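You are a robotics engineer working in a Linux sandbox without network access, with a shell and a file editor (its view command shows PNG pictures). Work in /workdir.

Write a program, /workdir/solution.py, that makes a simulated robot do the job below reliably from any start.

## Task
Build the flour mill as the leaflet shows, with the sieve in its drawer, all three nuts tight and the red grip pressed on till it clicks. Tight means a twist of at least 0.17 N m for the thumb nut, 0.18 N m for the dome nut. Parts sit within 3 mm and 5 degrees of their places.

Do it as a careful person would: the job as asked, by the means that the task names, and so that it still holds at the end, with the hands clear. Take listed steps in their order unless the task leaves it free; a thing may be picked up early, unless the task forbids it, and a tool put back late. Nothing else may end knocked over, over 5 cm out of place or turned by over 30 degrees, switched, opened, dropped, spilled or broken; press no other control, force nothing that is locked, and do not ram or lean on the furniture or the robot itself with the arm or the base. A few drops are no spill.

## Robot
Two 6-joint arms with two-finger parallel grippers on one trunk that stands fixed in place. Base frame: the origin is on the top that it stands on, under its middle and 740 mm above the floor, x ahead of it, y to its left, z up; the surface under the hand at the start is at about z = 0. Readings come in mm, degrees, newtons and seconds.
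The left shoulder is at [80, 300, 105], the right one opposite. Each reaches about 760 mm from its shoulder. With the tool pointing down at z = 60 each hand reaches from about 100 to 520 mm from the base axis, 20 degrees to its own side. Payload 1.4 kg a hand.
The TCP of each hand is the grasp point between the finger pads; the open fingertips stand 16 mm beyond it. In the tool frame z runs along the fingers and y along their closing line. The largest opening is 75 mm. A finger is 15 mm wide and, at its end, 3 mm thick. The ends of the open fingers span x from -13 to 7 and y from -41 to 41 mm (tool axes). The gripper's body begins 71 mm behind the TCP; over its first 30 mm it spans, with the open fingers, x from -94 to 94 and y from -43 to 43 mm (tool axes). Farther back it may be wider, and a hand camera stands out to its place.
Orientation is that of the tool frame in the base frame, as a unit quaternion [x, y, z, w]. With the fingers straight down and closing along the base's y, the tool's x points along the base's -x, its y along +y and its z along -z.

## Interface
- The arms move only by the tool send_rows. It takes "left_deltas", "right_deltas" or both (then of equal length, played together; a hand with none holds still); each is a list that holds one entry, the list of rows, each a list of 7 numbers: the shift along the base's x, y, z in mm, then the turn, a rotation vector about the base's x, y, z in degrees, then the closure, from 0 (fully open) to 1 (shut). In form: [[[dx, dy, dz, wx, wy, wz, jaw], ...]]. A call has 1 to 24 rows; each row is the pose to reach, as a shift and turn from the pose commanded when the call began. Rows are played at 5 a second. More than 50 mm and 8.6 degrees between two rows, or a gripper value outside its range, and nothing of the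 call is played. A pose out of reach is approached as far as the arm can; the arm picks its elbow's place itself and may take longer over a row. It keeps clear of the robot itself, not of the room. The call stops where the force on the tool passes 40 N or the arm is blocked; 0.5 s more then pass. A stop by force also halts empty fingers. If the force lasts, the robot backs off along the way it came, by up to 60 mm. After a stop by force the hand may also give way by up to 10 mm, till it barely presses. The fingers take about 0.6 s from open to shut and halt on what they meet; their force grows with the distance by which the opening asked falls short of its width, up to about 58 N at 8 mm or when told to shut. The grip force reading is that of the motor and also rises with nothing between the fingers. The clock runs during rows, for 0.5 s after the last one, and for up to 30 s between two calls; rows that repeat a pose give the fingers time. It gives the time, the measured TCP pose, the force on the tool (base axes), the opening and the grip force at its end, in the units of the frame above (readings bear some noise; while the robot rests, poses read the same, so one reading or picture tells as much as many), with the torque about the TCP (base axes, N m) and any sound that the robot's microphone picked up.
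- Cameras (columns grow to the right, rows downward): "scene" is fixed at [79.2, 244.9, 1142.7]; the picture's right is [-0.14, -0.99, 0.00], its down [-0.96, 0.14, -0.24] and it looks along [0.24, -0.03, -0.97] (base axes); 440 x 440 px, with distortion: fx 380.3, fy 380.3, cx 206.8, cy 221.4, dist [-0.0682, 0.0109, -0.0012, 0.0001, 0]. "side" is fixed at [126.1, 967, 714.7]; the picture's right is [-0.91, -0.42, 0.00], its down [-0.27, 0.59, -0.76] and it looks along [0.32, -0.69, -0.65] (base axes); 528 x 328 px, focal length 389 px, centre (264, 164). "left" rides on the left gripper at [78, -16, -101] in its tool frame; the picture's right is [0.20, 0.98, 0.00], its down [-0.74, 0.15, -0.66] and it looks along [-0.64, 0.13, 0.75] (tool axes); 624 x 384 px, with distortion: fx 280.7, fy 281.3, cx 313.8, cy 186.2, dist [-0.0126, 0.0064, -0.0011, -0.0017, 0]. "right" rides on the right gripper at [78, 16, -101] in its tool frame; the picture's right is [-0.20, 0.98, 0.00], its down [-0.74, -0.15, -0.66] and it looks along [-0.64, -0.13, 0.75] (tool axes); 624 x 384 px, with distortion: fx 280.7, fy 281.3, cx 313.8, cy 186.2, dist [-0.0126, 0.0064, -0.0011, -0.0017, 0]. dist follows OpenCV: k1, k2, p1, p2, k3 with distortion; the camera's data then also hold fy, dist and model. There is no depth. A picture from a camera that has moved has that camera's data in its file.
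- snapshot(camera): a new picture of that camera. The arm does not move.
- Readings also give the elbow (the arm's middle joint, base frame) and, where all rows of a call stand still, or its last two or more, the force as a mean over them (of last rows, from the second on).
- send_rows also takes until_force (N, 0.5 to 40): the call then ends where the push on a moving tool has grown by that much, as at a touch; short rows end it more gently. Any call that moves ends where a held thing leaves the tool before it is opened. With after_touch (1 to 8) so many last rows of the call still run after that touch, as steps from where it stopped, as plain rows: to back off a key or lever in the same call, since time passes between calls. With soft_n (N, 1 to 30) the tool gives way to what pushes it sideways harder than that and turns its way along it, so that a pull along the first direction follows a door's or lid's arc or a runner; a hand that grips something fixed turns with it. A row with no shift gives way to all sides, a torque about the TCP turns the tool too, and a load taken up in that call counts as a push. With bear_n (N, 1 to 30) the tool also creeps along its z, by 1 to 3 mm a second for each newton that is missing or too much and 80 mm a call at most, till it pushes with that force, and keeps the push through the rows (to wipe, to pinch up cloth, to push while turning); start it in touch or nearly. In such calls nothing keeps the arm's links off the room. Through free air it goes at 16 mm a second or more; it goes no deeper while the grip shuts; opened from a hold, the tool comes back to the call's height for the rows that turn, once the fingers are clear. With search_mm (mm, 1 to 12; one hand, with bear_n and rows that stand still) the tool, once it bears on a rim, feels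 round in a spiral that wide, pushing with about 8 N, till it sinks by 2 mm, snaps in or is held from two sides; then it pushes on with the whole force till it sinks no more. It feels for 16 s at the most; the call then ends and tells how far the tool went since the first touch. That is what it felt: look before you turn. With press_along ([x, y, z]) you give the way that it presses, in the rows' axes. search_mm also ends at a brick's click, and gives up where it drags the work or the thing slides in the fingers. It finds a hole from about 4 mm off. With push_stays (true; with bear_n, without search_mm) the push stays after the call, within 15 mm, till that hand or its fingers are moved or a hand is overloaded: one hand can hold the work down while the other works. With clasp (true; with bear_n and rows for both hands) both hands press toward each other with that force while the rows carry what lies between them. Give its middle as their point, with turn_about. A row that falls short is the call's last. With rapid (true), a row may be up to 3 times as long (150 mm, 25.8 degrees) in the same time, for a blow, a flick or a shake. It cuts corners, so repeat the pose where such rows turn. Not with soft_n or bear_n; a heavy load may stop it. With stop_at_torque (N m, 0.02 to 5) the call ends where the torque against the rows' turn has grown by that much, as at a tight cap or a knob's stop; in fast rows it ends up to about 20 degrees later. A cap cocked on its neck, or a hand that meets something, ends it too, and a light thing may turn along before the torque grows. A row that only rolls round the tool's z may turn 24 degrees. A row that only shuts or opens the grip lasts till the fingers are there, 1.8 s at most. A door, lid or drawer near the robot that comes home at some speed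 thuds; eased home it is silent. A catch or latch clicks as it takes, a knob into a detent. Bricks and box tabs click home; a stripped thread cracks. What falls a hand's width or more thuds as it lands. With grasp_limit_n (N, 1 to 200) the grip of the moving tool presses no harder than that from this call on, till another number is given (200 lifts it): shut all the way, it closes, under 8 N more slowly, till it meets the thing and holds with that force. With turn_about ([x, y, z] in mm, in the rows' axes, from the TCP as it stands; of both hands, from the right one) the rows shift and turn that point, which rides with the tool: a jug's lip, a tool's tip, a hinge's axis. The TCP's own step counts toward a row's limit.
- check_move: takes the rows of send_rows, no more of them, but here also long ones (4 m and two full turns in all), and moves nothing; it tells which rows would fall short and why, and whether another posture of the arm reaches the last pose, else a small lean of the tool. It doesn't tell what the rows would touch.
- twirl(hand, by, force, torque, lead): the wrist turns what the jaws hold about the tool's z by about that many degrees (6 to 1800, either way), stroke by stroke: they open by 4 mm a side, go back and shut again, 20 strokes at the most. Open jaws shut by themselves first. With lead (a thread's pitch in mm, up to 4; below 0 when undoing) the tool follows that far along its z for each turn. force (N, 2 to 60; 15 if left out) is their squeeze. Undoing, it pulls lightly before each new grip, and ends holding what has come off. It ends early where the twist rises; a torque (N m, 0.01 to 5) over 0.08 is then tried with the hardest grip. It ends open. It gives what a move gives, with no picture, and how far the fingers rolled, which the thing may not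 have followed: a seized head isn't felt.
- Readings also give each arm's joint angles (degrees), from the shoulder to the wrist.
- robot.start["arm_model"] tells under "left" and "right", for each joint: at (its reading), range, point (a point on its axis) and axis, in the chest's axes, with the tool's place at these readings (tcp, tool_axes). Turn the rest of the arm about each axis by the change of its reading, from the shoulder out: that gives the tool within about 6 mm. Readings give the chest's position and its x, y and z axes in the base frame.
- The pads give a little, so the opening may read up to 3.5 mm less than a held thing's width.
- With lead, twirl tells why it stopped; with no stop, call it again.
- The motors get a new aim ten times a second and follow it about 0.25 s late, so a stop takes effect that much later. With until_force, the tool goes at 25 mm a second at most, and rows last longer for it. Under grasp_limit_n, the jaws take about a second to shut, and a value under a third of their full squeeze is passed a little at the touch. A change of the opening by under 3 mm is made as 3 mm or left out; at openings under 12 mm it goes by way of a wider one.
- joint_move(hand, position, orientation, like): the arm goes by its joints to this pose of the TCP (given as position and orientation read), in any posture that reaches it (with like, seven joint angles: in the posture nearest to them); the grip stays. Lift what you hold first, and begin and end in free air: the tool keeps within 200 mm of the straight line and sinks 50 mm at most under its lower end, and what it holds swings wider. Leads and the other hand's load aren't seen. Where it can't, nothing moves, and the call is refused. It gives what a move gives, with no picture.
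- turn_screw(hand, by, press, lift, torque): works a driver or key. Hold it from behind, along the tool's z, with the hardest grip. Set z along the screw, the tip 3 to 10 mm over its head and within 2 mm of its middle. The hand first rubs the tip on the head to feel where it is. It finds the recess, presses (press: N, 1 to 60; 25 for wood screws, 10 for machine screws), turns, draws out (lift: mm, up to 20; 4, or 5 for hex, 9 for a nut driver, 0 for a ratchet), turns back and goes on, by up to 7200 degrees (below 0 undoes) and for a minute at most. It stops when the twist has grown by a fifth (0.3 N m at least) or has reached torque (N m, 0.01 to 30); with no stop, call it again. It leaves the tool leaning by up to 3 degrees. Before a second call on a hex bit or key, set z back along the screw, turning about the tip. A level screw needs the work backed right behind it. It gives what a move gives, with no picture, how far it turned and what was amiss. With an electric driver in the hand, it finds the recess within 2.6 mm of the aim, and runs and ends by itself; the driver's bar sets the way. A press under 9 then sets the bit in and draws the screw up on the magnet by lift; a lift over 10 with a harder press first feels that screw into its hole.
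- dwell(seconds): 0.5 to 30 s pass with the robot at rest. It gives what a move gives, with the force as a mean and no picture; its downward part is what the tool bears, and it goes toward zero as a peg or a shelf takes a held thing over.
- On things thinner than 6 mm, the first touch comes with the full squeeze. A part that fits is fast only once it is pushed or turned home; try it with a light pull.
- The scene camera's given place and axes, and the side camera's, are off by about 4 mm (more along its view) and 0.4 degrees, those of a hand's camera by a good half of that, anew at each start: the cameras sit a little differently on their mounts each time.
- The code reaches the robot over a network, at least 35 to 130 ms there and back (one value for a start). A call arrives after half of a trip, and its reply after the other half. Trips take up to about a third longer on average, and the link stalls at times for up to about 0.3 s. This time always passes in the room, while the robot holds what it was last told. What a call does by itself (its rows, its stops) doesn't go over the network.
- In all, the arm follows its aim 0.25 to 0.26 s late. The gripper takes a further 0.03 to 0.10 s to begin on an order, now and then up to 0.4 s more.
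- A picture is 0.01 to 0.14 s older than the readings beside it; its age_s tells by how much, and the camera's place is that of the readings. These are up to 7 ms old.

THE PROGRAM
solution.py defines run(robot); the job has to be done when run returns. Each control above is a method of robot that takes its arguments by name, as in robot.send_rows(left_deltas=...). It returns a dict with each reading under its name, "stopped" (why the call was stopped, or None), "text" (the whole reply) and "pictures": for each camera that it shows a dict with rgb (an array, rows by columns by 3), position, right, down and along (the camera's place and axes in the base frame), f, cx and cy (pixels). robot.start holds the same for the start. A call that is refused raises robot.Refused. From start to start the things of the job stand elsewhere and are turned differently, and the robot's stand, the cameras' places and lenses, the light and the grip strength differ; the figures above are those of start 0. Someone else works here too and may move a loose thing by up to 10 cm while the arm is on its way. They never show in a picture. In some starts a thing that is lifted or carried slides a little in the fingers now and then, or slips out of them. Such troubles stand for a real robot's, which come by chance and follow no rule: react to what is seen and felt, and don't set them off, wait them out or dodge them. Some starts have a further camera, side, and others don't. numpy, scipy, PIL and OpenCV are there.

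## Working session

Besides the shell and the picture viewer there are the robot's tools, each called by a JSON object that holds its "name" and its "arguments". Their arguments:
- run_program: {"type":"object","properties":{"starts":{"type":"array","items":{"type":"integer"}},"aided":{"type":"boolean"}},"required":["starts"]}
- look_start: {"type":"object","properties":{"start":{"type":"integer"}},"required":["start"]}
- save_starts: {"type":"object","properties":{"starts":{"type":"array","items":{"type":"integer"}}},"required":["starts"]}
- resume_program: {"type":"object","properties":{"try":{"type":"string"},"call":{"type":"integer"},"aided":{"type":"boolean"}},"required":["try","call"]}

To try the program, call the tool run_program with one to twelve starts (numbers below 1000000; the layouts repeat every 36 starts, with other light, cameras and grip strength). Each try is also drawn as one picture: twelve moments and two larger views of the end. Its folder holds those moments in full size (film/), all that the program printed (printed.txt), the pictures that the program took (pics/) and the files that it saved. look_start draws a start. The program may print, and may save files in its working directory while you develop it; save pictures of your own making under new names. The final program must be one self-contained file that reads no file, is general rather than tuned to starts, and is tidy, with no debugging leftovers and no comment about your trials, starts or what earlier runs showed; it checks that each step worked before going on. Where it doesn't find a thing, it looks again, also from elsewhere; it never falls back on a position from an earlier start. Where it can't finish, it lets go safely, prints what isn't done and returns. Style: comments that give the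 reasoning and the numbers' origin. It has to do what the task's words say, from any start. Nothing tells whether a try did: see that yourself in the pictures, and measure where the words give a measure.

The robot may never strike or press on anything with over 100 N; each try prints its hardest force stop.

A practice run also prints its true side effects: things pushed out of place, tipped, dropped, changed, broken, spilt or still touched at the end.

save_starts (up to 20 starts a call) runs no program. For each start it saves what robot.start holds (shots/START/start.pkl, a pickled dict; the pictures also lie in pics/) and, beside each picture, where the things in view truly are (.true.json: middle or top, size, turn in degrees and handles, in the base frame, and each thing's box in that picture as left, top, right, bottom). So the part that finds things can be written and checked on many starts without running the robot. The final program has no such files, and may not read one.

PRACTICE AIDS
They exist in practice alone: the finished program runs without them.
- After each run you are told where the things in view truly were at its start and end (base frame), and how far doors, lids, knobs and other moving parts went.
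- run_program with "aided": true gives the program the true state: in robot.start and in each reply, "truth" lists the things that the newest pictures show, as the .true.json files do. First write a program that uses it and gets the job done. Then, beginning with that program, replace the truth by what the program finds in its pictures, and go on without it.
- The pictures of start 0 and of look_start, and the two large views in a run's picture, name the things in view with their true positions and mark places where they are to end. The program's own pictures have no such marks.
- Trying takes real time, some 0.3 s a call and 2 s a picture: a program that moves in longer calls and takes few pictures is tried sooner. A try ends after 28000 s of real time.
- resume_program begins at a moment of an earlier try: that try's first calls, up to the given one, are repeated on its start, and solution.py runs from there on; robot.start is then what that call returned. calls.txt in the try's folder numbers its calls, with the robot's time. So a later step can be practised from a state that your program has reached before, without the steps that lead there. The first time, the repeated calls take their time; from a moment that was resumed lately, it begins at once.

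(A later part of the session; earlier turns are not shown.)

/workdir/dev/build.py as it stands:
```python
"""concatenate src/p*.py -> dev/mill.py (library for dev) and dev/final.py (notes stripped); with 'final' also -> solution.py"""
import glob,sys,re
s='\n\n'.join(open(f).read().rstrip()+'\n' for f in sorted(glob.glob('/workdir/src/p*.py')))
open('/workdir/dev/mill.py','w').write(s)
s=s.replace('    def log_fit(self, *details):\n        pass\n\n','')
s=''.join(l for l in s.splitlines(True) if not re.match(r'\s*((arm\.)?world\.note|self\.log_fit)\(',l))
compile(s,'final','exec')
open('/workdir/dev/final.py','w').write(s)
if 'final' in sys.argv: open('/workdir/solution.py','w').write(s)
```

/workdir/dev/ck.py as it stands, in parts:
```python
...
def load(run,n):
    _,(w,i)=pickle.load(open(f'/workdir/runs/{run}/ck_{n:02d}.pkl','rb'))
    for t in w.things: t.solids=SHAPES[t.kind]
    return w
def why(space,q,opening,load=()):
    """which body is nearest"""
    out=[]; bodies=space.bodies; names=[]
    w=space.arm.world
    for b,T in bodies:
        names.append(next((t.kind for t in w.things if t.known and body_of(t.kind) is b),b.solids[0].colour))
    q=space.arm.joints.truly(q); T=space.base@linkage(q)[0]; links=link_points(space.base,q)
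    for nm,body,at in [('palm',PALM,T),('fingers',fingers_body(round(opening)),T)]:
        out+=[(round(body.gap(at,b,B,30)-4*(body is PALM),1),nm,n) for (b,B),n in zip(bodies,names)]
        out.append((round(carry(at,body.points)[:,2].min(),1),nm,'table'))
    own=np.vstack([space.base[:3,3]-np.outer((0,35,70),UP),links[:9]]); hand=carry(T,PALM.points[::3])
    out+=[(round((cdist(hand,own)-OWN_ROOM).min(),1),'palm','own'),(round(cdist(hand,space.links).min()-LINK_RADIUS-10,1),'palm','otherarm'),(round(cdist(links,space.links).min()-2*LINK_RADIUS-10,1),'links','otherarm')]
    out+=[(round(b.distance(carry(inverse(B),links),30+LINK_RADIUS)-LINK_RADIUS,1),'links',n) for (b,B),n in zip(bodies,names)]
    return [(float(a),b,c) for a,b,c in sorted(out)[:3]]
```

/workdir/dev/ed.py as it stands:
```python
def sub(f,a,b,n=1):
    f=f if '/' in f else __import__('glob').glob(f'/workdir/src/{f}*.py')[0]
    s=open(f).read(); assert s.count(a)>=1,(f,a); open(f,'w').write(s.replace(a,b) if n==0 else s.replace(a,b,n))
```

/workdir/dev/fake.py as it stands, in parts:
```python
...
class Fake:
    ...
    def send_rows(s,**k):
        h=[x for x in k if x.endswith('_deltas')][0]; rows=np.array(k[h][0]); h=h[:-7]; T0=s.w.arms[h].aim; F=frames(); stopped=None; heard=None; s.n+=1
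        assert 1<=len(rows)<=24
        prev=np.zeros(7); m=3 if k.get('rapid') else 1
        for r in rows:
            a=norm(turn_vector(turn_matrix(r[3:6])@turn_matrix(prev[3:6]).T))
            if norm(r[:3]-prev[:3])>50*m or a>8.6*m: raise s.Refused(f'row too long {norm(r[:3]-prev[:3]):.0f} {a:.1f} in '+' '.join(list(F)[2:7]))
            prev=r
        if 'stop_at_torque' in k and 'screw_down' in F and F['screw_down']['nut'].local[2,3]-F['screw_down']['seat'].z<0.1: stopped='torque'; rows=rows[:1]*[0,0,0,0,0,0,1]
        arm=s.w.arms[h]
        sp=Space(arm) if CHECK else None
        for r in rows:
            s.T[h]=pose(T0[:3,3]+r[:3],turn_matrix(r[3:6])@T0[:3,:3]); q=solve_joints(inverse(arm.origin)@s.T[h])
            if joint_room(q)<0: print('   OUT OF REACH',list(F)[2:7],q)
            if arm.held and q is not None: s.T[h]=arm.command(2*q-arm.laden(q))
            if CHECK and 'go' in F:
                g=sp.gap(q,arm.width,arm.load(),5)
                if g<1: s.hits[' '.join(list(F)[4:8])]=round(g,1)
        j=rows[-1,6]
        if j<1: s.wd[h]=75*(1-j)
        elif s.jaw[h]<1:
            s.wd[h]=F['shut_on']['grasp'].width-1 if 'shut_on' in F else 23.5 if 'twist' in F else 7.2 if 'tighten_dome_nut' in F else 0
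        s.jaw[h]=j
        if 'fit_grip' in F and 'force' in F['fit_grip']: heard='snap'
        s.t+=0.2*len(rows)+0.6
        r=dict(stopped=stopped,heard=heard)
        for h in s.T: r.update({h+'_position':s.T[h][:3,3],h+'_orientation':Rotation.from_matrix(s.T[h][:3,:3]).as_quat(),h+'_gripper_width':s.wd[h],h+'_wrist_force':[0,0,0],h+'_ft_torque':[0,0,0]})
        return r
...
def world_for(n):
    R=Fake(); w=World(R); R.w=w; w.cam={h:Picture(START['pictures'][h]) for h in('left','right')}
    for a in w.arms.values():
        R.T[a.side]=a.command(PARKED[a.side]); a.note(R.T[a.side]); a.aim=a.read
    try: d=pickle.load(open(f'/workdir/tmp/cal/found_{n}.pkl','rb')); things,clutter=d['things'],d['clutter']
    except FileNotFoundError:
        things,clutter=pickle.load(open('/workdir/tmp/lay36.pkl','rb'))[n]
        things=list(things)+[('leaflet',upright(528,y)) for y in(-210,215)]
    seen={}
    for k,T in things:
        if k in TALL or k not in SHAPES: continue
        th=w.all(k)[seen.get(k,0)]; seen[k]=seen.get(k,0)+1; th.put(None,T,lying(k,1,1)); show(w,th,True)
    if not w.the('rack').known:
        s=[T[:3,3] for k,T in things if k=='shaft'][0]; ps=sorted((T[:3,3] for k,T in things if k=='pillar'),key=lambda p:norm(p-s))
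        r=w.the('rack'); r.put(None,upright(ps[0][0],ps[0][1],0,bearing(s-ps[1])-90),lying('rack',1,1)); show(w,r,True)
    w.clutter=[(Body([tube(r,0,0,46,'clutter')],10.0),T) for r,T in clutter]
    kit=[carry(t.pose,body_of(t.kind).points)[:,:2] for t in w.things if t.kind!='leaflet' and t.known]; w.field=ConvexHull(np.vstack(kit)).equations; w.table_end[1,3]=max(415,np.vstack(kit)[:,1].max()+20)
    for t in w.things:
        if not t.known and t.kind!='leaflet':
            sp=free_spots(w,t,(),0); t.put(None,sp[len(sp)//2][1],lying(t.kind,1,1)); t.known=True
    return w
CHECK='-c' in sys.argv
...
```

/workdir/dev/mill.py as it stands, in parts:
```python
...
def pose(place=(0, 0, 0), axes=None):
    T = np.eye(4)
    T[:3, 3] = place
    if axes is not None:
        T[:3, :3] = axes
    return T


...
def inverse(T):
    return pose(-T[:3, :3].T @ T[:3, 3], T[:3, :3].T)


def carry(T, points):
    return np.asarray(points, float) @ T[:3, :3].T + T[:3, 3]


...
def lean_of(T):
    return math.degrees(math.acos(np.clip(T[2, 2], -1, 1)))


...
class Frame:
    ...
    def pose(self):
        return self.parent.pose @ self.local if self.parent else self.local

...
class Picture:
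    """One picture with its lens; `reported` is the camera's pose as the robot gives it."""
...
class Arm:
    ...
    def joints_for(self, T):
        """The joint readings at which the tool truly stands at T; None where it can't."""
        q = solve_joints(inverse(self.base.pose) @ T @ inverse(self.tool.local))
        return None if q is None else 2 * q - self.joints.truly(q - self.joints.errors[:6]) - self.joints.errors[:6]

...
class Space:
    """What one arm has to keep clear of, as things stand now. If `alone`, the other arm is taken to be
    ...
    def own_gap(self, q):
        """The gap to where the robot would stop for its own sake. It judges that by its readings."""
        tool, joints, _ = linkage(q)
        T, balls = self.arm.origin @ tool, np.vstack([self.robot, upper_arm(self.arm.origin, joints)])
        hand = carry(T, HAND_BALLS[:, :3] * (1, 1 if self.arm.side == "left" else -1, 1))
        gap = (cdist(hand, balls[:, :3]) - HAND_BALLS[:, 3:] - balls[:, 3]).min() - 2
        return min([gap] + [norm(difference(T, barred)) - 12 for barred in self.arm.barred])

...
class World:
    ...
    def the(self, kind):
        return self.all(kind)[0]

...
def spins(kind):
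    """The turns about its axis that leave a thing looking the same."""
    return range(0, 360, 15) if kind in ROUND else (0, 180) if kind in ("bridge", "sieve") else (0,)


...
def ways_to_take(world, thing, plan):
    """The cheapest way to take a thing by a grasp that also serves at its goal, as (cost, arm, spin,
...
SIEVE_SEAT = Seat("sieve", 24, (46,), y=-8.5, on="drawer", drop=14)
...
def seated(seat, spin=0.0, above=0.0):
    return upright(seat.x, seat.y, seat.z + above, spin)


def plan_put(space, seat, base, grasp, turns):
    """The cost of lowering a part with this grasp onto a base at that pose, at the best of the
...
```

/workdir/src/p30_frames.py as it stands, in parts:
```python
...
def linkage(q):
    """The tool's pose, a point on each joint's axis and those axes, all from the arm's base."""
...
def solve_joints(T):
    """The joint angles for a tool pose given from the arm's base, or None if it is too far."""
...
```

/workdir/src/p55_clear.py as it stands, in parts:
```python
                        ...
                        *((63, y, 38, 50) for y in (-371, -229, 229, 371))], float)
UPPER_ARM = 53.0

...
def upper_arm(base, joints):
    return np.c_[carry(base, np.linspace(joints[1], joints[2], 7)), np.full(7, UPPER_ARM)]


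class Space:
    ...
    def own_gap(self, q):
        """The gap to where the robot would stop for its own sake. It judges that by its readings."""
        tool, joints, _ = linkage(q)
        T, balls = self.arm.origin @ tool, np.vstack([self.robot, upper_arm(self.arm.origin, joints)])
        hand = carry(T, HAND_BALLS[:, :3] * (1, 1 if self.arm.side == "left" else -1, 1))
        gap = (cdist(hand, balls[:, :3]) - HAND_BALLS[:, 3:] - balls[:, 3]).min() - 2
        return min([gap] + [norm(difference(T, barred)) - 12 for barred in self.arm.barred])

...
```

```bash
cd /workdir && export PYTHONPATH=$PYTHONPATH:/workdir/tmp:/workdir/dev:/workdir/src OMP_NUM_THREADS=1
cat > tmp/e2.py <<'E'
from ed import sub
sub('p55','''STAND_BALLS = np.array([(0, 0, 37, 60), *((0, 0, z, 36) for z in range(80, 260, 35)), (74, -300, 94, 53), (74, 300, 94, 53),
                        *((63, y, 38, 50) for y in (-371, -229, 229, 371))], float)''','''STAND_BALLS = np.array([(0, 0, 37, 60)] + [(0, 0, z, 36) for z in range(80, 260, 35)]
                       + [(74, y, 94, 53) for y in (-300, 300)] + [(63, y, 38, 50) for y in (-371, -229, 229, 371)])''')
E
python tmp/e2.py; sed -i "s/r=dict(stopped=stopped,heard=heard)/r=dict(stopped=stopped,heard=heard,text='')/" dev/fake.py
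sed -i "s/^    own=np.vstack.*$/    hand=carry(T,PALM.points[::3])/; s/(round((cdist(hand,own)-OWN_ROOM).min(),1),'palm','own')/(round(space.own_gap(q0),1),'palm','own')/; s/^    q=space.arm.joints.truly(q); T=/    q0=q; q=space.arm.joints.truly(q); T=/" dev/ck.py
sed -i "s/^    return w$/    for a in w.arms.values(): a.__dict__.setdefault('barred',[])\n    return w/" dev/ck.py
python dev/build.py; grep -n "def edges" -A12 src/*.py | head -30; grep -n "def call\|class Tap" -A22 dev/h.py | head -60
(timeout 200 python dev/fake.py 4 > tmp/f4.txt 2>&1 &) ; timeout 200 python dev/fake.py 15 -v | grep -E "way|spot|OK|FAIL|TROUBLE"; cat tmp/f4.txt
```

```text
src/p10_geom.py:123:    def edges(self, eye, gap):
src/p10_geom.py-124-        points, tangents = [], []
src/p10_geom.py-125-        for i, j in self.lines:
src/p10_geom.py-126-            line = self.corners[j] - self.corners[i]
src/p10_geom.py-127-            n = max(1, round(norm(line) / gap))
src/p10_geom.py-128-            points.append(self.corners[i] + np.outer((np.arange(n) + 0.5) / n, line))
src/p10_geom.py-129-            tangents.append(np.tile(unit(line), (n, 1)))
src/p10_geom.py-130-        return np.vstack(points), np.vstack(tangents)
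src/p10_geom.py-131-
src/p10_geom.py-132-    def hit(self, eye, rays):
src/p10_geom.py-133-        slope = rays @ self.planes[:, :3].T
src/p10_geom.py-134-        slope[np.abs(slope) < 1e-9] = 1e-9
src/p10_geom.py-135-        t = -(self.planes[:, :3] @ eye + self.planes[:, 3]) / slope
--
src/p10_geom.py:161:    def edges(self, eye, gap):
src/p10_geom.py-162-        eye = eye - self.at
src/p10_geom.py-163-        points, tangents = [], []
src/p10_geom.py-164-        for r, z in self.profile[self.rims]:
src/p10_geom.py-165-            n = max(12, round(2 * math.pi * r / gap))
src/p10_geom.py-166-            a = np.arange(n) * 2 * math.pi / n
src/p10_geom.py-167-            points.append(np.c_[r * np.cos(a), r * np.sin(a), np.full(n, z)])
src/p10_geom.py-168-            tangents.append(np.c_[-np.sin(a), np.cos(a), np.zeros(n)])
src/p10_geom.py-169-        before = None
src/p10_geom.py-170-        for i, ((r0, z0), (r1, z1)) in enumerate(zip(self.profile, self.profile[1:])):
src/p10_geom.py-171-            if z1 <= z0:  # only rising pieces are outer walls with an outline
src/p10_geom.py-172-                before = None
src/p10_geom.py-173-                continue
33:class Tap:
34-    """wraps robot: numbers and logs calls"""
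35-    def __init__(s,robot): s.robot=robot; s.start=robot.start; s.Refused=robot.Refused; s.last=robot.start
36-    def __getattr__(s,name):
37-        def f(**k):
38-            N[0]+=1; t0=time.time()
39-            try: r=getattr(s.robot,name)(**k)
40-            except s.Refused as e: log(N[0],name,'REFUSED',e); raise
41-            if 'truth' in r: s.truth=r['truth']
42-            if name=='snapshot':
43-                c=k['camera']; os.makedirs('raw',exist_ok=True); pickle.dump({a:b for a,b in r['pictures'][c].items() if a!='rgb'},open(f'raw/{N[0]:04d}_{c}.pkl','wb')); cv2.imwrite(f'raw/{N[0]:04d}_{c}.png',r['pictures'][c]['rgb'][:,:,::-1],[cv2.IMWRITE_PNG_COMPRESSION,1])
44-            if name=='send_rows':
45-                h=[x for x in k if x.endswith('_deltas')][0]; rows=k[h][0]; h=h[:-7]
46-                odd=[l for l in r['text'].split('\n') if not l.startswith(('left_','right_','time','chest','left joints','right joints','truth'))]
47-                log(N[0],f"t={r['time']:.1f} r{time.time()-t0:.1f}",h[0],len(rows),'d',np.array(rows[-1][:6]),'j%.2f'%rows[-1][6],{a:b for a,b in k.items() if not a.endswith('_deltas')} or '','got',np.array(r[h+'_position'])-s.last[h+'_position'],turn_vector(read_pose(r,h)[:3,:3]@read_pose(s.last,h)[:3,:3].T),'z',r[h+'_position'][2],'w',r[h+'_gripper_width'],r[h+'_grasp_force'],'F',np.array(r.get(h+'_mean force',r[h+'_wrist_force'])),'M',r[h+'_ft_torque'],odd or '',r['stopped'] or '')
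48-            elif name!='snapshot': log(N[0],name,{a:b for a,b in k.items() if not a.endswith('_deltas')},[l for l in r['text'].split('\n') if not l.startswith(('left_','right_','time','chest','left joints','right joints','truth'))])
49-            if 'time' in r: s.last=r
50-            return r
51-        return f
52-FITS=[]
53-def log_fit(self,picture,eye,thing,found,wide):
54-    link=self.belief.link(thing,eye)
55-    with open('fits.pkl','ab') as f: pickle.dump(dict(n=N[0],lens=(picture.focal,picture.centre,picture.dist),table=picture.table,eye=eye.pose,kind=thing.kind,T=thing.pose,cov=link@self.belief.cov@link.T,nudge=found.nudge,edge=found.edge,fill=found.fill,good=found.good,wide=wide,others=[(t.kind,t.pose) for t in self.things if t.known and t is not thing],hands=[(a.width,a.pose) for a in self.arms.values()]),f)
Traceback (most recent call last):
  File "/workdir/dev/fake.py", line 83, in <module>
    w=world_for(n); t0=time.process_time(); slow=[]; res='OK'
  File "/workdir/dev/fake.py", line 57, in world_for
    R=Fake(); w=World(R); R.w=w; w.cam={h:Picture(START['pictures'][h]) for h in('left','right')}
                ~~~~~^^^
  File "/workdir/dev/mill.py", line 1334, in __init__
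    self.arms = {side: Arm(self, side) for side in ARM_BASE}
                       ~~~^^^^^^^^^^^^
  File "/workdir/dev/mill.py", line 898, in __init__
    self.joints.set(solve_joints(inverse(self.origin) @ self.read))
    ~~~~~~~~~~~~~~~^^^^^^^^^^^^^^^^^^^^^^^^^^^^^^^^^^^^^^^^^^^^^^^^
  File "/workdir/dev/mill.py", line 574, in set
    self.read, self.torques = read, gravity_torques(read)
                                    ~~~~~~~~~~~~~~~^^^^^^
  File "/workdir/dev/mill.py", line 551, in gravity_torques
    T, points, axes = linkage(q)
                      ~~~~~~~^^^
  File "/workdir/dev/mill.py", line 514, in linkage
    turret = rz(q[0])
                ~^^^
TypeError: 'NoneType' object is not subscriptable
```

```bash
cd /workdir && export PYTHONPATH=$PYTHONPATH:/workdir/tmp:/workdir/dev:/workdir/src OMP_NUM_THREADS=1
grep -n "UPPER_ARM" src/*.py; sed -i 's/^UPPER_ARM = 53.0/UPPER_RADIUS = 53.0/; s/np.full(7, UPPER_ARM)/np.full(7, UPPER_RADIUS)/' src/p55_clear.py; python dev/build.py
cat > dev/dups.py <<'E'
import ast,collections
t=ast.parse(open('/workdir/dev/final.py').read()); c=collections.Counter()
for n in t.body:
    if isinstance(n,(ast.FunctionDef,ast.ClassDef)): c[n.name]+=1
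    if isinstance(n,ast.Assign):
        for x in n.targets:
            for y in ast.walk(x):
                if isinstance(y,ast.Name): c[y.id]+=1
print('dups',[k for k,v in c.items() if v>1])
E
python dev/dups.py
(timeout 200 python dev/fake.py 4 > tmp/f4.txt 2>&1 &) ; timeout 200 python dev/fake.py 15 -v | grep -E "way|spot|OK|FAIL|TROUBLE"; cat tmp/f4.txt
```

```text
src/p30_frames.py:100:SHOULDER, UPPER_ARM = np.array([20.0, 0.0, 0.0]), 264.0
src/p30_frames.py:111:    elbow = shoulder + turret @ ry(q[1])[:, 2] * UPPER_ARM
src/p30_frames.py:130:    cosine = (x * x + z * z - UPPER_ARM ** 2 - fore ** 2) / (2 * UPPER_ARM * fore)
src/p30_frames.py:134:    q1 = math.degrees(math.atan2(x, z) - math.atan2(fore * math.sin(bend), UPPER_ARM + fore * cosine))
src/p55_clear.py:54:UPPER_ARM = 53.0
src/p55_clear.py:66:    return np.c_[carry(base, np.linspace(joints[1], joints[2], 7)), np.full(7, UPPER_ARM)]
dups ['SHAPES']
    way sieve 5.0 left 15 [np.float64(4.9)]
    way drawer 1.8 left 5 [np.float64(0.5)]
    way shaft 1.8 left 40 [np.float64(0.0)]
    way cone 5.6 left 45 [np.float64(5.4)]
    way ring 4.8 left 50 [np.float64(4.7)]
    way hopper 2.8 right 35 [np.float64(0.6)]
    way pillar 2.8 left 30 [np.float64(2.6)]
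    way pillar 5.4 left 40 [np.float64(4.8)]
    way bridge 1.1 left 35 [np.float64(0.6)]
    way thumb nut 0.6 left 30 [np.float64(0.6)]
    way thumb nut inf left None [np.float64(0.8)]
    spot thumb nut right [150. -20.] -30 7.3 lean 0
    way thumb nut 0.8 left 30 [np.float64(0.8)]
    way bush 4.9 left 30 [np.float64(4.3)]
    way spacer 2.9 left 30 [np.float64(1.8)]
    way crank 5.1 left 35 [np.float64(4.9)]
    way dome nut 2.5 right 35 [np.float64(0.0)]
    way grip 1.0 left 35 [np.float64(0.1)]
15 OK cpu 61 sim 981 calls 552 pics 208 relays [] sites [] 0 hard [] ['the drawer 9', 'the crank 13'] 
```

```bash
cd /workdir && export PYTHONPATH=$PYTHONPATH:/workdir/tmp:/workdir/dev:/workdir/src OMP_NUM_THREADS=1
cat > tmp/t76.py <<'E'
from ck import *
w=load('054_start76',1); s=w.the('sieve'); d=w.the('drawer')
turns=[(0,sp) for sp in spins('sieve')]
(c,arm,spin,g),wanted=ways_to_take(w,s,lambda space,g: plan_put(space,SIEVE_SEAT,d.pose,g,turns)[0])
print(c,arm.side,spin,g.pose[:3,3],180-lean_of(g.pose),[round(x.cost,1) for x in wanted])
sp=Space(arm,[s]); c,spin,rel=plan_put(sp,SIEVE_SEAT,d.pose,g,turns); print(c,spin,rel)
for h in (38,20,14,0):
    T=d.pose@seated(SIEVE_SEAT,spin,h)@g.pose; q=arm.joints_for(T); print(h,T[:3,3],why(sp,q,8))
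E
python tmp/t76.py; grep -E "way sieve" runs/054_start76/log.txt | head -3; cat tmp/f4.txt
```

```text
6.346911460349009 left 0 [-42.5  -2.2  26.1] 14.999999999999972 [np.float64(5.2), np.float64(5.2), np.float64(5.5), np.float64(5.5), np.float64(5.7), np.float64(5.7), np.float64(6.0), np.float64(6.0)]
5.1725122298022645 180 14
38 [201.3 271.5  88.1] [(21.3, 'fingers', 'drawer'), (26.0, 'palm', 'bridge'), (26.0, 'palm', 'bush')]
20 [201.3 271.5  70.1] [(6.2, 'fingers', 'drawer'), (26.0, 'palm', 'bridge'), (26.0, 'palm', 'bush')]
14 [201.3 271.5  64.1] [(2.0, 'fingers', 'drawer'), (26.0, 'palm', 'bridge'), (26.0, 'palm', 'bush')]
0 [201.3 271.5  50.1] [(-2.1, 'fingers', 'drawer'), (26.0, 'palm', 'bridge'), (26.0, 'palm', 'bush')]
  * way sieve 6.0 left 15 [np.float64(5.5)]
  * way sieve 4.6 left 15 [np.float64(4.3)]
  * way sieve 4.1 left 15 [np.float64(3.9)]
4 OK cpu 62 sim 993 calls 570 pics 218 relays ['crank/l', 'dome nut/r'] sites ['7.0:[429.4 140.3]-87>[413.4 156.3]-157'] 3 hard [('crank', inf, 'l'), ('dome nut', inf, 'l')] ['the drawer 10', 'the crank 20'] 
```

```bash
cd /workdir && export PYTHONPATH=$PYTHONPATH:/workdir/tmp:/workdir/dev:/workdir/src OMP_NUM_THREADS=1
sed -n '/=== 1 /,/^45 /p' runs/054_start76/log.txt | cut -c1-230 | tail -28; ls runs/054_start76/raw | sed -n 8,22p | tr '\n' ' '
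cat > tmp/t76b.py <<'E'
from ck import *
import glob
w=load('054_start76',1); arm=w.builder; sp=Space(arm,[w.the('sieve')],alone=True)
for f in sorted(glob.glob('/workdir/runs/054_start76/raw/00[345]*left.pkl')):
    p=pickle.load(open(f,'rb')); p['rgb']=np.zeros((384,624,3),np.uint8); T=Picture(p).reported@inverse(arm.mount); q=solve_joints(inverse(arm.origin)@T)
    print(f[-14:],T[:3,3],T[:3,2],T[:3,0],q,round(sp.own_gap(q),1),carry(arm.origin,linkage(q)[1][1:5]).ravel())
E
python tmp/t76b.py; sed -n 96,140p src/p30_frames.py
```

```text
=== 1 the sieve
  * way sieve 6.0 left 15 [np.float64(5.5)]
22 t=78.2 r5.1 l 1 d [0. 0. 0. 0. 0. 0.] j0.76  got [-0.3  0.3 -0.5] [ 0.   0.  -0.1] z 237.6 w 17.5 0.1 F [ 0.4 -0.3 -0.5] M [0.01, 0.01, 0.02]  
23 t=83.9 r1.3 l 23 d [ 213.9 -299.9 -154.   -21.6   -9.8   41.5] j0.76  got [ 214.1 -299.7 -154.5] [-21.6  -9.3  41.9] z 83.1 w 17.5 0.2 F [5.5 1.6 0.7] M [-0.02, 0.04, 0.01]  
24 look 2.0s case n832 e0.67 f0.57 s1 d1.5 | crank n99 e0.75 f0.59 s4 d1.5 | sieve n363 e0.65 f0.51 s6 d0.8
25 t=86.9 r0.6 l 5 d [  0.8  -1.  -38.    0.2   0.3  -0.2] j0.76 {'until_force': 14} got [  1.3  -1.  -34.9] [ 0.1 -0.5 -0.4] z 48.2 w 17.5 0.1 F [ 0.3 -0.5  0.9] M [-0.01, 0.01, 0.05]  
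26 look 1.1s case n785 e0.63 f0.59 s1 d1.0 | sieve n413 e0.60 f0.55 s10 d1.3
27 t=89.0 r0.4 l 3 d [ -1.8   0.6 -19.   -0.1  -0.2   0. ] j0.76 {'until_force': 14} got [ -1.8   0.6 -18.8] [ 0.  -0.  -0.1] z 29.4 w 17.5 0.3 F [ 0.2  0.5 -0.4] M [-0.01, 0.02, 0.03]  
28 look 1.2s crank n38 e0.72 f0.52 s2 d0.9 | sieve n424 e0.59 f0.49 s6 d0.9
29 t=90.5 r0.3 l 2 d [-0.4  0.2 -5.5 -0.   0.  -0. ] j0.76  got [-1.1 -0.3 -6. ] [-0.   0.1 -0. ] z 23.4 w 17.5 0.1 F [-1.4  0.3  0.8] M [0.0, 0.0, 0.01]  
30 t=91.5 r0.4 l 1 d [0. 0. 0. 0. 0. 0.] j1.00  got [ 0.3  0.3 -0.1] [-0.  -0.1  0.1] z 23.3 w 1.9 55.9 F [0.8 0.2 1.1] M [-0.03, 0.05, 0.04]  
31 look 1.0s sieve n377 e0.62 f0.49 s3 d0.9
32 t=93.3 r0.6 l 4 d [ 0.8 -0.3 31.8 -0.2  0.   0. ] j1.00  got [-1.7 -0.2 25.6] [ 0.1  0.7 -0.1] z 48.9 w 1.9 56.3 F [-0.8 -0.1 -1. ] M [-0.04, -0.02, 0.01]  
33 look 0.8s sieve n372 e0.70 f0.43 s7 d1.6
34 t=99.7 r2.3 l 24 d [-132.2  -27.3   33.5   -3.6   -1.4  -72.5] j1.00  got [-131.3  -27.6   38.8] [ -4.6  -1.8 -72.1] z 87.7 w 1.9 56.3 F [1.  1.7 1.2] M [-0.02, 0.08, 0.02]  
35 look 1.5s drawer n276 e0.54 f0.35 s3 d0.9 | case n407 e0.77 f0.52 s2 d0.5 | sieve n371 e0.64 f0.40 s2 d0.4
36 t=103.2 r1.1 l 10 d [-78.8 -17.8   0.5   0.9   0.8  -0.3] j1.00  got [-75.9 -17.6   0.1] [ 0.7  0.3 -0.6] z 87.8 w 1.9 55.6 F [ 0.8 -0.2  0.1] M [-0.04, 0.03, -0.05]  
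37 look 1.6s drawer n383 e0.56 f0.30 s2 d0.8 | case n664 e0.73 f0.50 s1 d0.9 | sieve n371 e0.73 f0.47 s0 d0.5
38 t=104.6 r0.4 l 2 d [-1.1  1.5 -6.9 -0.  -0.   0. ] j1.00  got [0. 0. 0.] [0. 0. 0.] z 87.8 w 1.9 55.9 F [1.6 0.5 0.3] M [-0.07, 0.06, 0.0] ["left hand out of reach, approached as far as the arm can: row 1 (row 1: the arm would 
39 t=105.5 r0.3 l 2 d [-1.2  1.1 -6.9 -0.   0.   0. ] j1.00  got [-0.1  0.   0. ] [0. 0. 0.] z 87.8 w 1.9 56.2 F [-0.2  0.4 -1.2] M [-0.02, 0.03, 0.0] ["left hand out of reach, approached as far as the arm can: row 1 (row 1: the a
40 t=106.4 r0.4 l 3 d [ -1.2   1.  -12.    0.7   0.1  -0. ] j1.00  got [0. 0. 0.] [ 0.2  0.  -0. ] z 87.8 w 1.9 55.9 F [ 0.4  0.6 -0.4] M [-0.03, 0.03, 0.0] ["left hand out of reach, approached as far as the arm can: row 1 (row 1:
41 t=107.2 r0.3 l 3 d [ -1.2   1.  -12.    0.6   0.1  -0. ] j1.00  got [0. 0. 0.] [0. 0. 0.] z 87.8 w 1.9 56.0 F [0.3 1.  1. ] M [-0.03, 0.06, -0.03] ["left hand out of reach, approached as far as the arm can: row 1 (row 1: the ar
42 t=108.1 r0.3 l 3 d [ -1.2   1.  -12.    0.6   0.1  -0. ] j1.00  got [0. 0. 0.] [0. 0. 0.] z 87.8 w 1.9 56.0 F [ 0.6  1.1 -0.1] M [-0.07, 0.04, -0.02] ["left hand out of reach, approached as far as the arm can: row 1 (row 1: the
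43 t=108.9 r0.3 l 3 d [ -1.2   1.  -12.    0.6   0.1  -0. ] j1.00  got [ 0.   0.  -0.1] [0. 0. 0.] z 87.7 w 1.9 55.8 F [ 0.8  0.1 -0.7] M [-0.05, 0.02, -0.02] ["left hand out of reach, approached as far as the arm can: row 1 (row 
44 t=109.8 r0.3 l 3 d [ -1.2   1.  -11.9   0.6   0.1  -0. ] j1.00  got [-0.1  0.   0. ] [0. 0. 0.] z 87.7 w 1.9 56.4 F [ 0.9  0.5 -0.6] M [-0.04, 0.02, -0.03] ["left hand out of reach, approached as far as the arm can: row 1 (row 
45 t=110.6 r0.3 l 3 d [ -1.1   1.  -11.9   0.6   0.1  -0. ] j1.00  got [0. 0. 0.] [0. 0. 0.] z 87.7 w 1.9 56.0 F [ 0.9  1.3 -0.8] M [-0.03, 0.03, -0.04] ["left hand out of reach, approached as far as the arm can: row 1 (row 1: the
0010_right.png 0012_left.pkl 0012_left.png 0014_left.pkl 0014_left.png 0016_left.pkl 0016_left.png 0018_left.pkl 0018_left.png 0020_left.pkl 0020_left.png 0021_scene.pkl 0021_scene.png 0024_left.pkl 0024_left.png /0031_left.pkl [367.9 270.7  23.3] [ 0.2 -0.  -1. ] [-1.  -0.1 -0.2] [ -3.6  10.  116.6  40.7  -0.9   9.3] 122.7 [ 80.  298.7 105.  125.9 295.8 365.  357.9 281.  267.1 374.2 280.  194.9]
/0033_left.pkl [366.2 270.5  49.4] [ 0.2 -0.  -1. ] [-1.  -0.1 -0.2] [ -3.7   8.3 112.2  47.4  -0.9   9.3] 120.8 [ 80.  298.7 105.  118.2 296.2 366.2 359.2 280.6 293.3 374.6 279.6 221. ]
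/0035_left.pkl [234.7 242.3  88. ] [ 0.  -0.3 -1. ] [-0.4  0.9 -0.3] [-14.5 -18.2 127.2  65.8 -15.8 -51.2] 62.8 [ 79.4 295.  105.   -0.4 315.6 355.8 242.8 252.8 332.9 249.4 251.1 259.2]
/0037_left.pkl [158.7 224.5  87.9] [ 0.  -0.3 -1. ] [-0.4  0.9 -0.3] [-31.1 -34.5 136.1  69.7 -13.3 -34.9] 2.3 [ 77.1 289.7 105.  -50.8 366.9 322.6 164.9 236.6 332.2 174.5 230.8 259.1]
/0053_left.pkl [232.7 244.   85.8] [ 0.  -0.3 -1. ] [-0.4  0.9 -0.2] [-15.3 -17.6 127.3  66.1 -14.4 -50.7] 62.1 [ 79.3 294.7 105.    2.1 315.8 356.6 244.2 249.6 330.7 249.5 248.1 257. ]
/0055_left.pkl [159.1 224.8  88.2] [ 0.  -0.3 -1. ] [-0.4  0.9 -0.3] [-31.  -34.6 136.1  69.7 -13.1 -34.8] 2.4 [ 77.1 289.7 105.  -51.4 367.  322.3 164.6 237.1 332.5 174.4 231.2 259.4]

# The arm's geometry, reduced from robot.start["arm_model"]: a yaw joint, three pitch joints, a wrist
# yaw and a roll. Joint angles here are zero with the upper arm upright.
ARM_BASE = {"left": np.array([60.0, 300.0, 105.0]), "right": np.array([60.0, -300.0, 105.0])}
SHOULDER, UPPER_ARM = np.array([20.0, 0.0, 0.0]), 264.0
FOREARM, WRIST, TCP = np.array([245.0, 0.0, 60.0]), 74.0, np.array([44.0, 0.0, 166.3])
JOINT_LOW = np.array([-148.0, -88, 2, -88, -88, -118])
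JOINT_HIGH = np.array([148.0, 118, 175, 88, 88, 118])
FINGERS_DOWN = np.diag([-1.0, 1.0, -1.0])


def linkage(q):
    """The tool's pose, a point on each joint's axis and those axes, all from the arm's base."""
    turret = rz(q[0])
    shoulder = turret @ SHOULDER
    elbow = shoulder + turret @ ry(q[1])[:, 2] * UPPER_ARM
    pitch = elbow + turret @ ry(q[1] + q[2] - 90) @ FOREARM
    link = turret @ ry(q[1] + q[2] + q[3] - 180)
    wrist = pitch - link[:, 2] * WRIST
    rolled = link @ rx(q[4])
    axes = rolled @ rz(q[5]) @ FINGERS_DOWN
    points = np.array([np.zeros(3), shoulder, elbow, pitch, wrist, wrist])
    across = turret[:, 1]
    return pose(wrist + axes @ TCP, axes), points, np.array([UP, across, across, across, link[:, 0], rolled[:, 2]])


def solve_joints(T):
    """The joint angles for a tool pose given from the arm's base, or None if it is too far."""
    wrist = T[:3, 3] - T[:3, :3] @ TCP
    turret = rz(bearing(wrist))
    M = turret.T @ T[:3, :3] @ FINGERS_DOWN
    slope = math.degrees(math.atan2(M[0, 2], M[2, 2]))
    x, _, z = turret.T @ wrist + ry(slope)[:, 2] * WRIST - SHOULDER
    fore = math.hypot(FOREARM[0], FOREARM[2])
    cosine = (x * x + z * z - UPPER_ARM ** 2 - fore ** 2) / (2 * UPPER_ARM * fore)
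    if abs(cosine) > 1:
        return None
    bend = math.acos(cosine)
    q1 = math.degrees(math.atan2(x, z) - math.atan2(fore * math.sin(bend), UPPER_ARM + fore * cosine))
    q2 = math.degrees(bend + math.atan2(FOREARM[2], FOREARM[0]))
    return np.array([bearing(wrist), q1, q2, wrap(slope + 180 - q1 - q2),
                     -math.degrees(math.asin(min(1.0, max(-1.0, M[1, 2])))), bearing(M[1, 1::-1])])


def joint_room(q):
```

```bash
cd /workdir && export PYTHONPATH=$PYTHONPATH:/workdir/tmp:/workdir/dev:/workdir/src OMP_NUM_THREADS=1
sed -i 's/balls\[:, 3\]).min() - 2$/balls[:, 3]).min() - 4/' src/p55_clear.py && grep -n "min() - 4$" src/p55_clear.py; python dev/build.py; python dev/lint.py; cat solution.py; df -h /workdir | tail -1
```

```text
101:        gap = (cdist(hand, balls[:, :3]) - HAND_BALLS[:, 3:] - balls[:, 3]).min() - 4
unused local edges eye
undefined set()
3203 lines
import sys; sys.path.insert(0,'/workdir/dev')
import go
def run(robot): go.run(robot)
/dev/vda        252G   12G   70G  15% /
```

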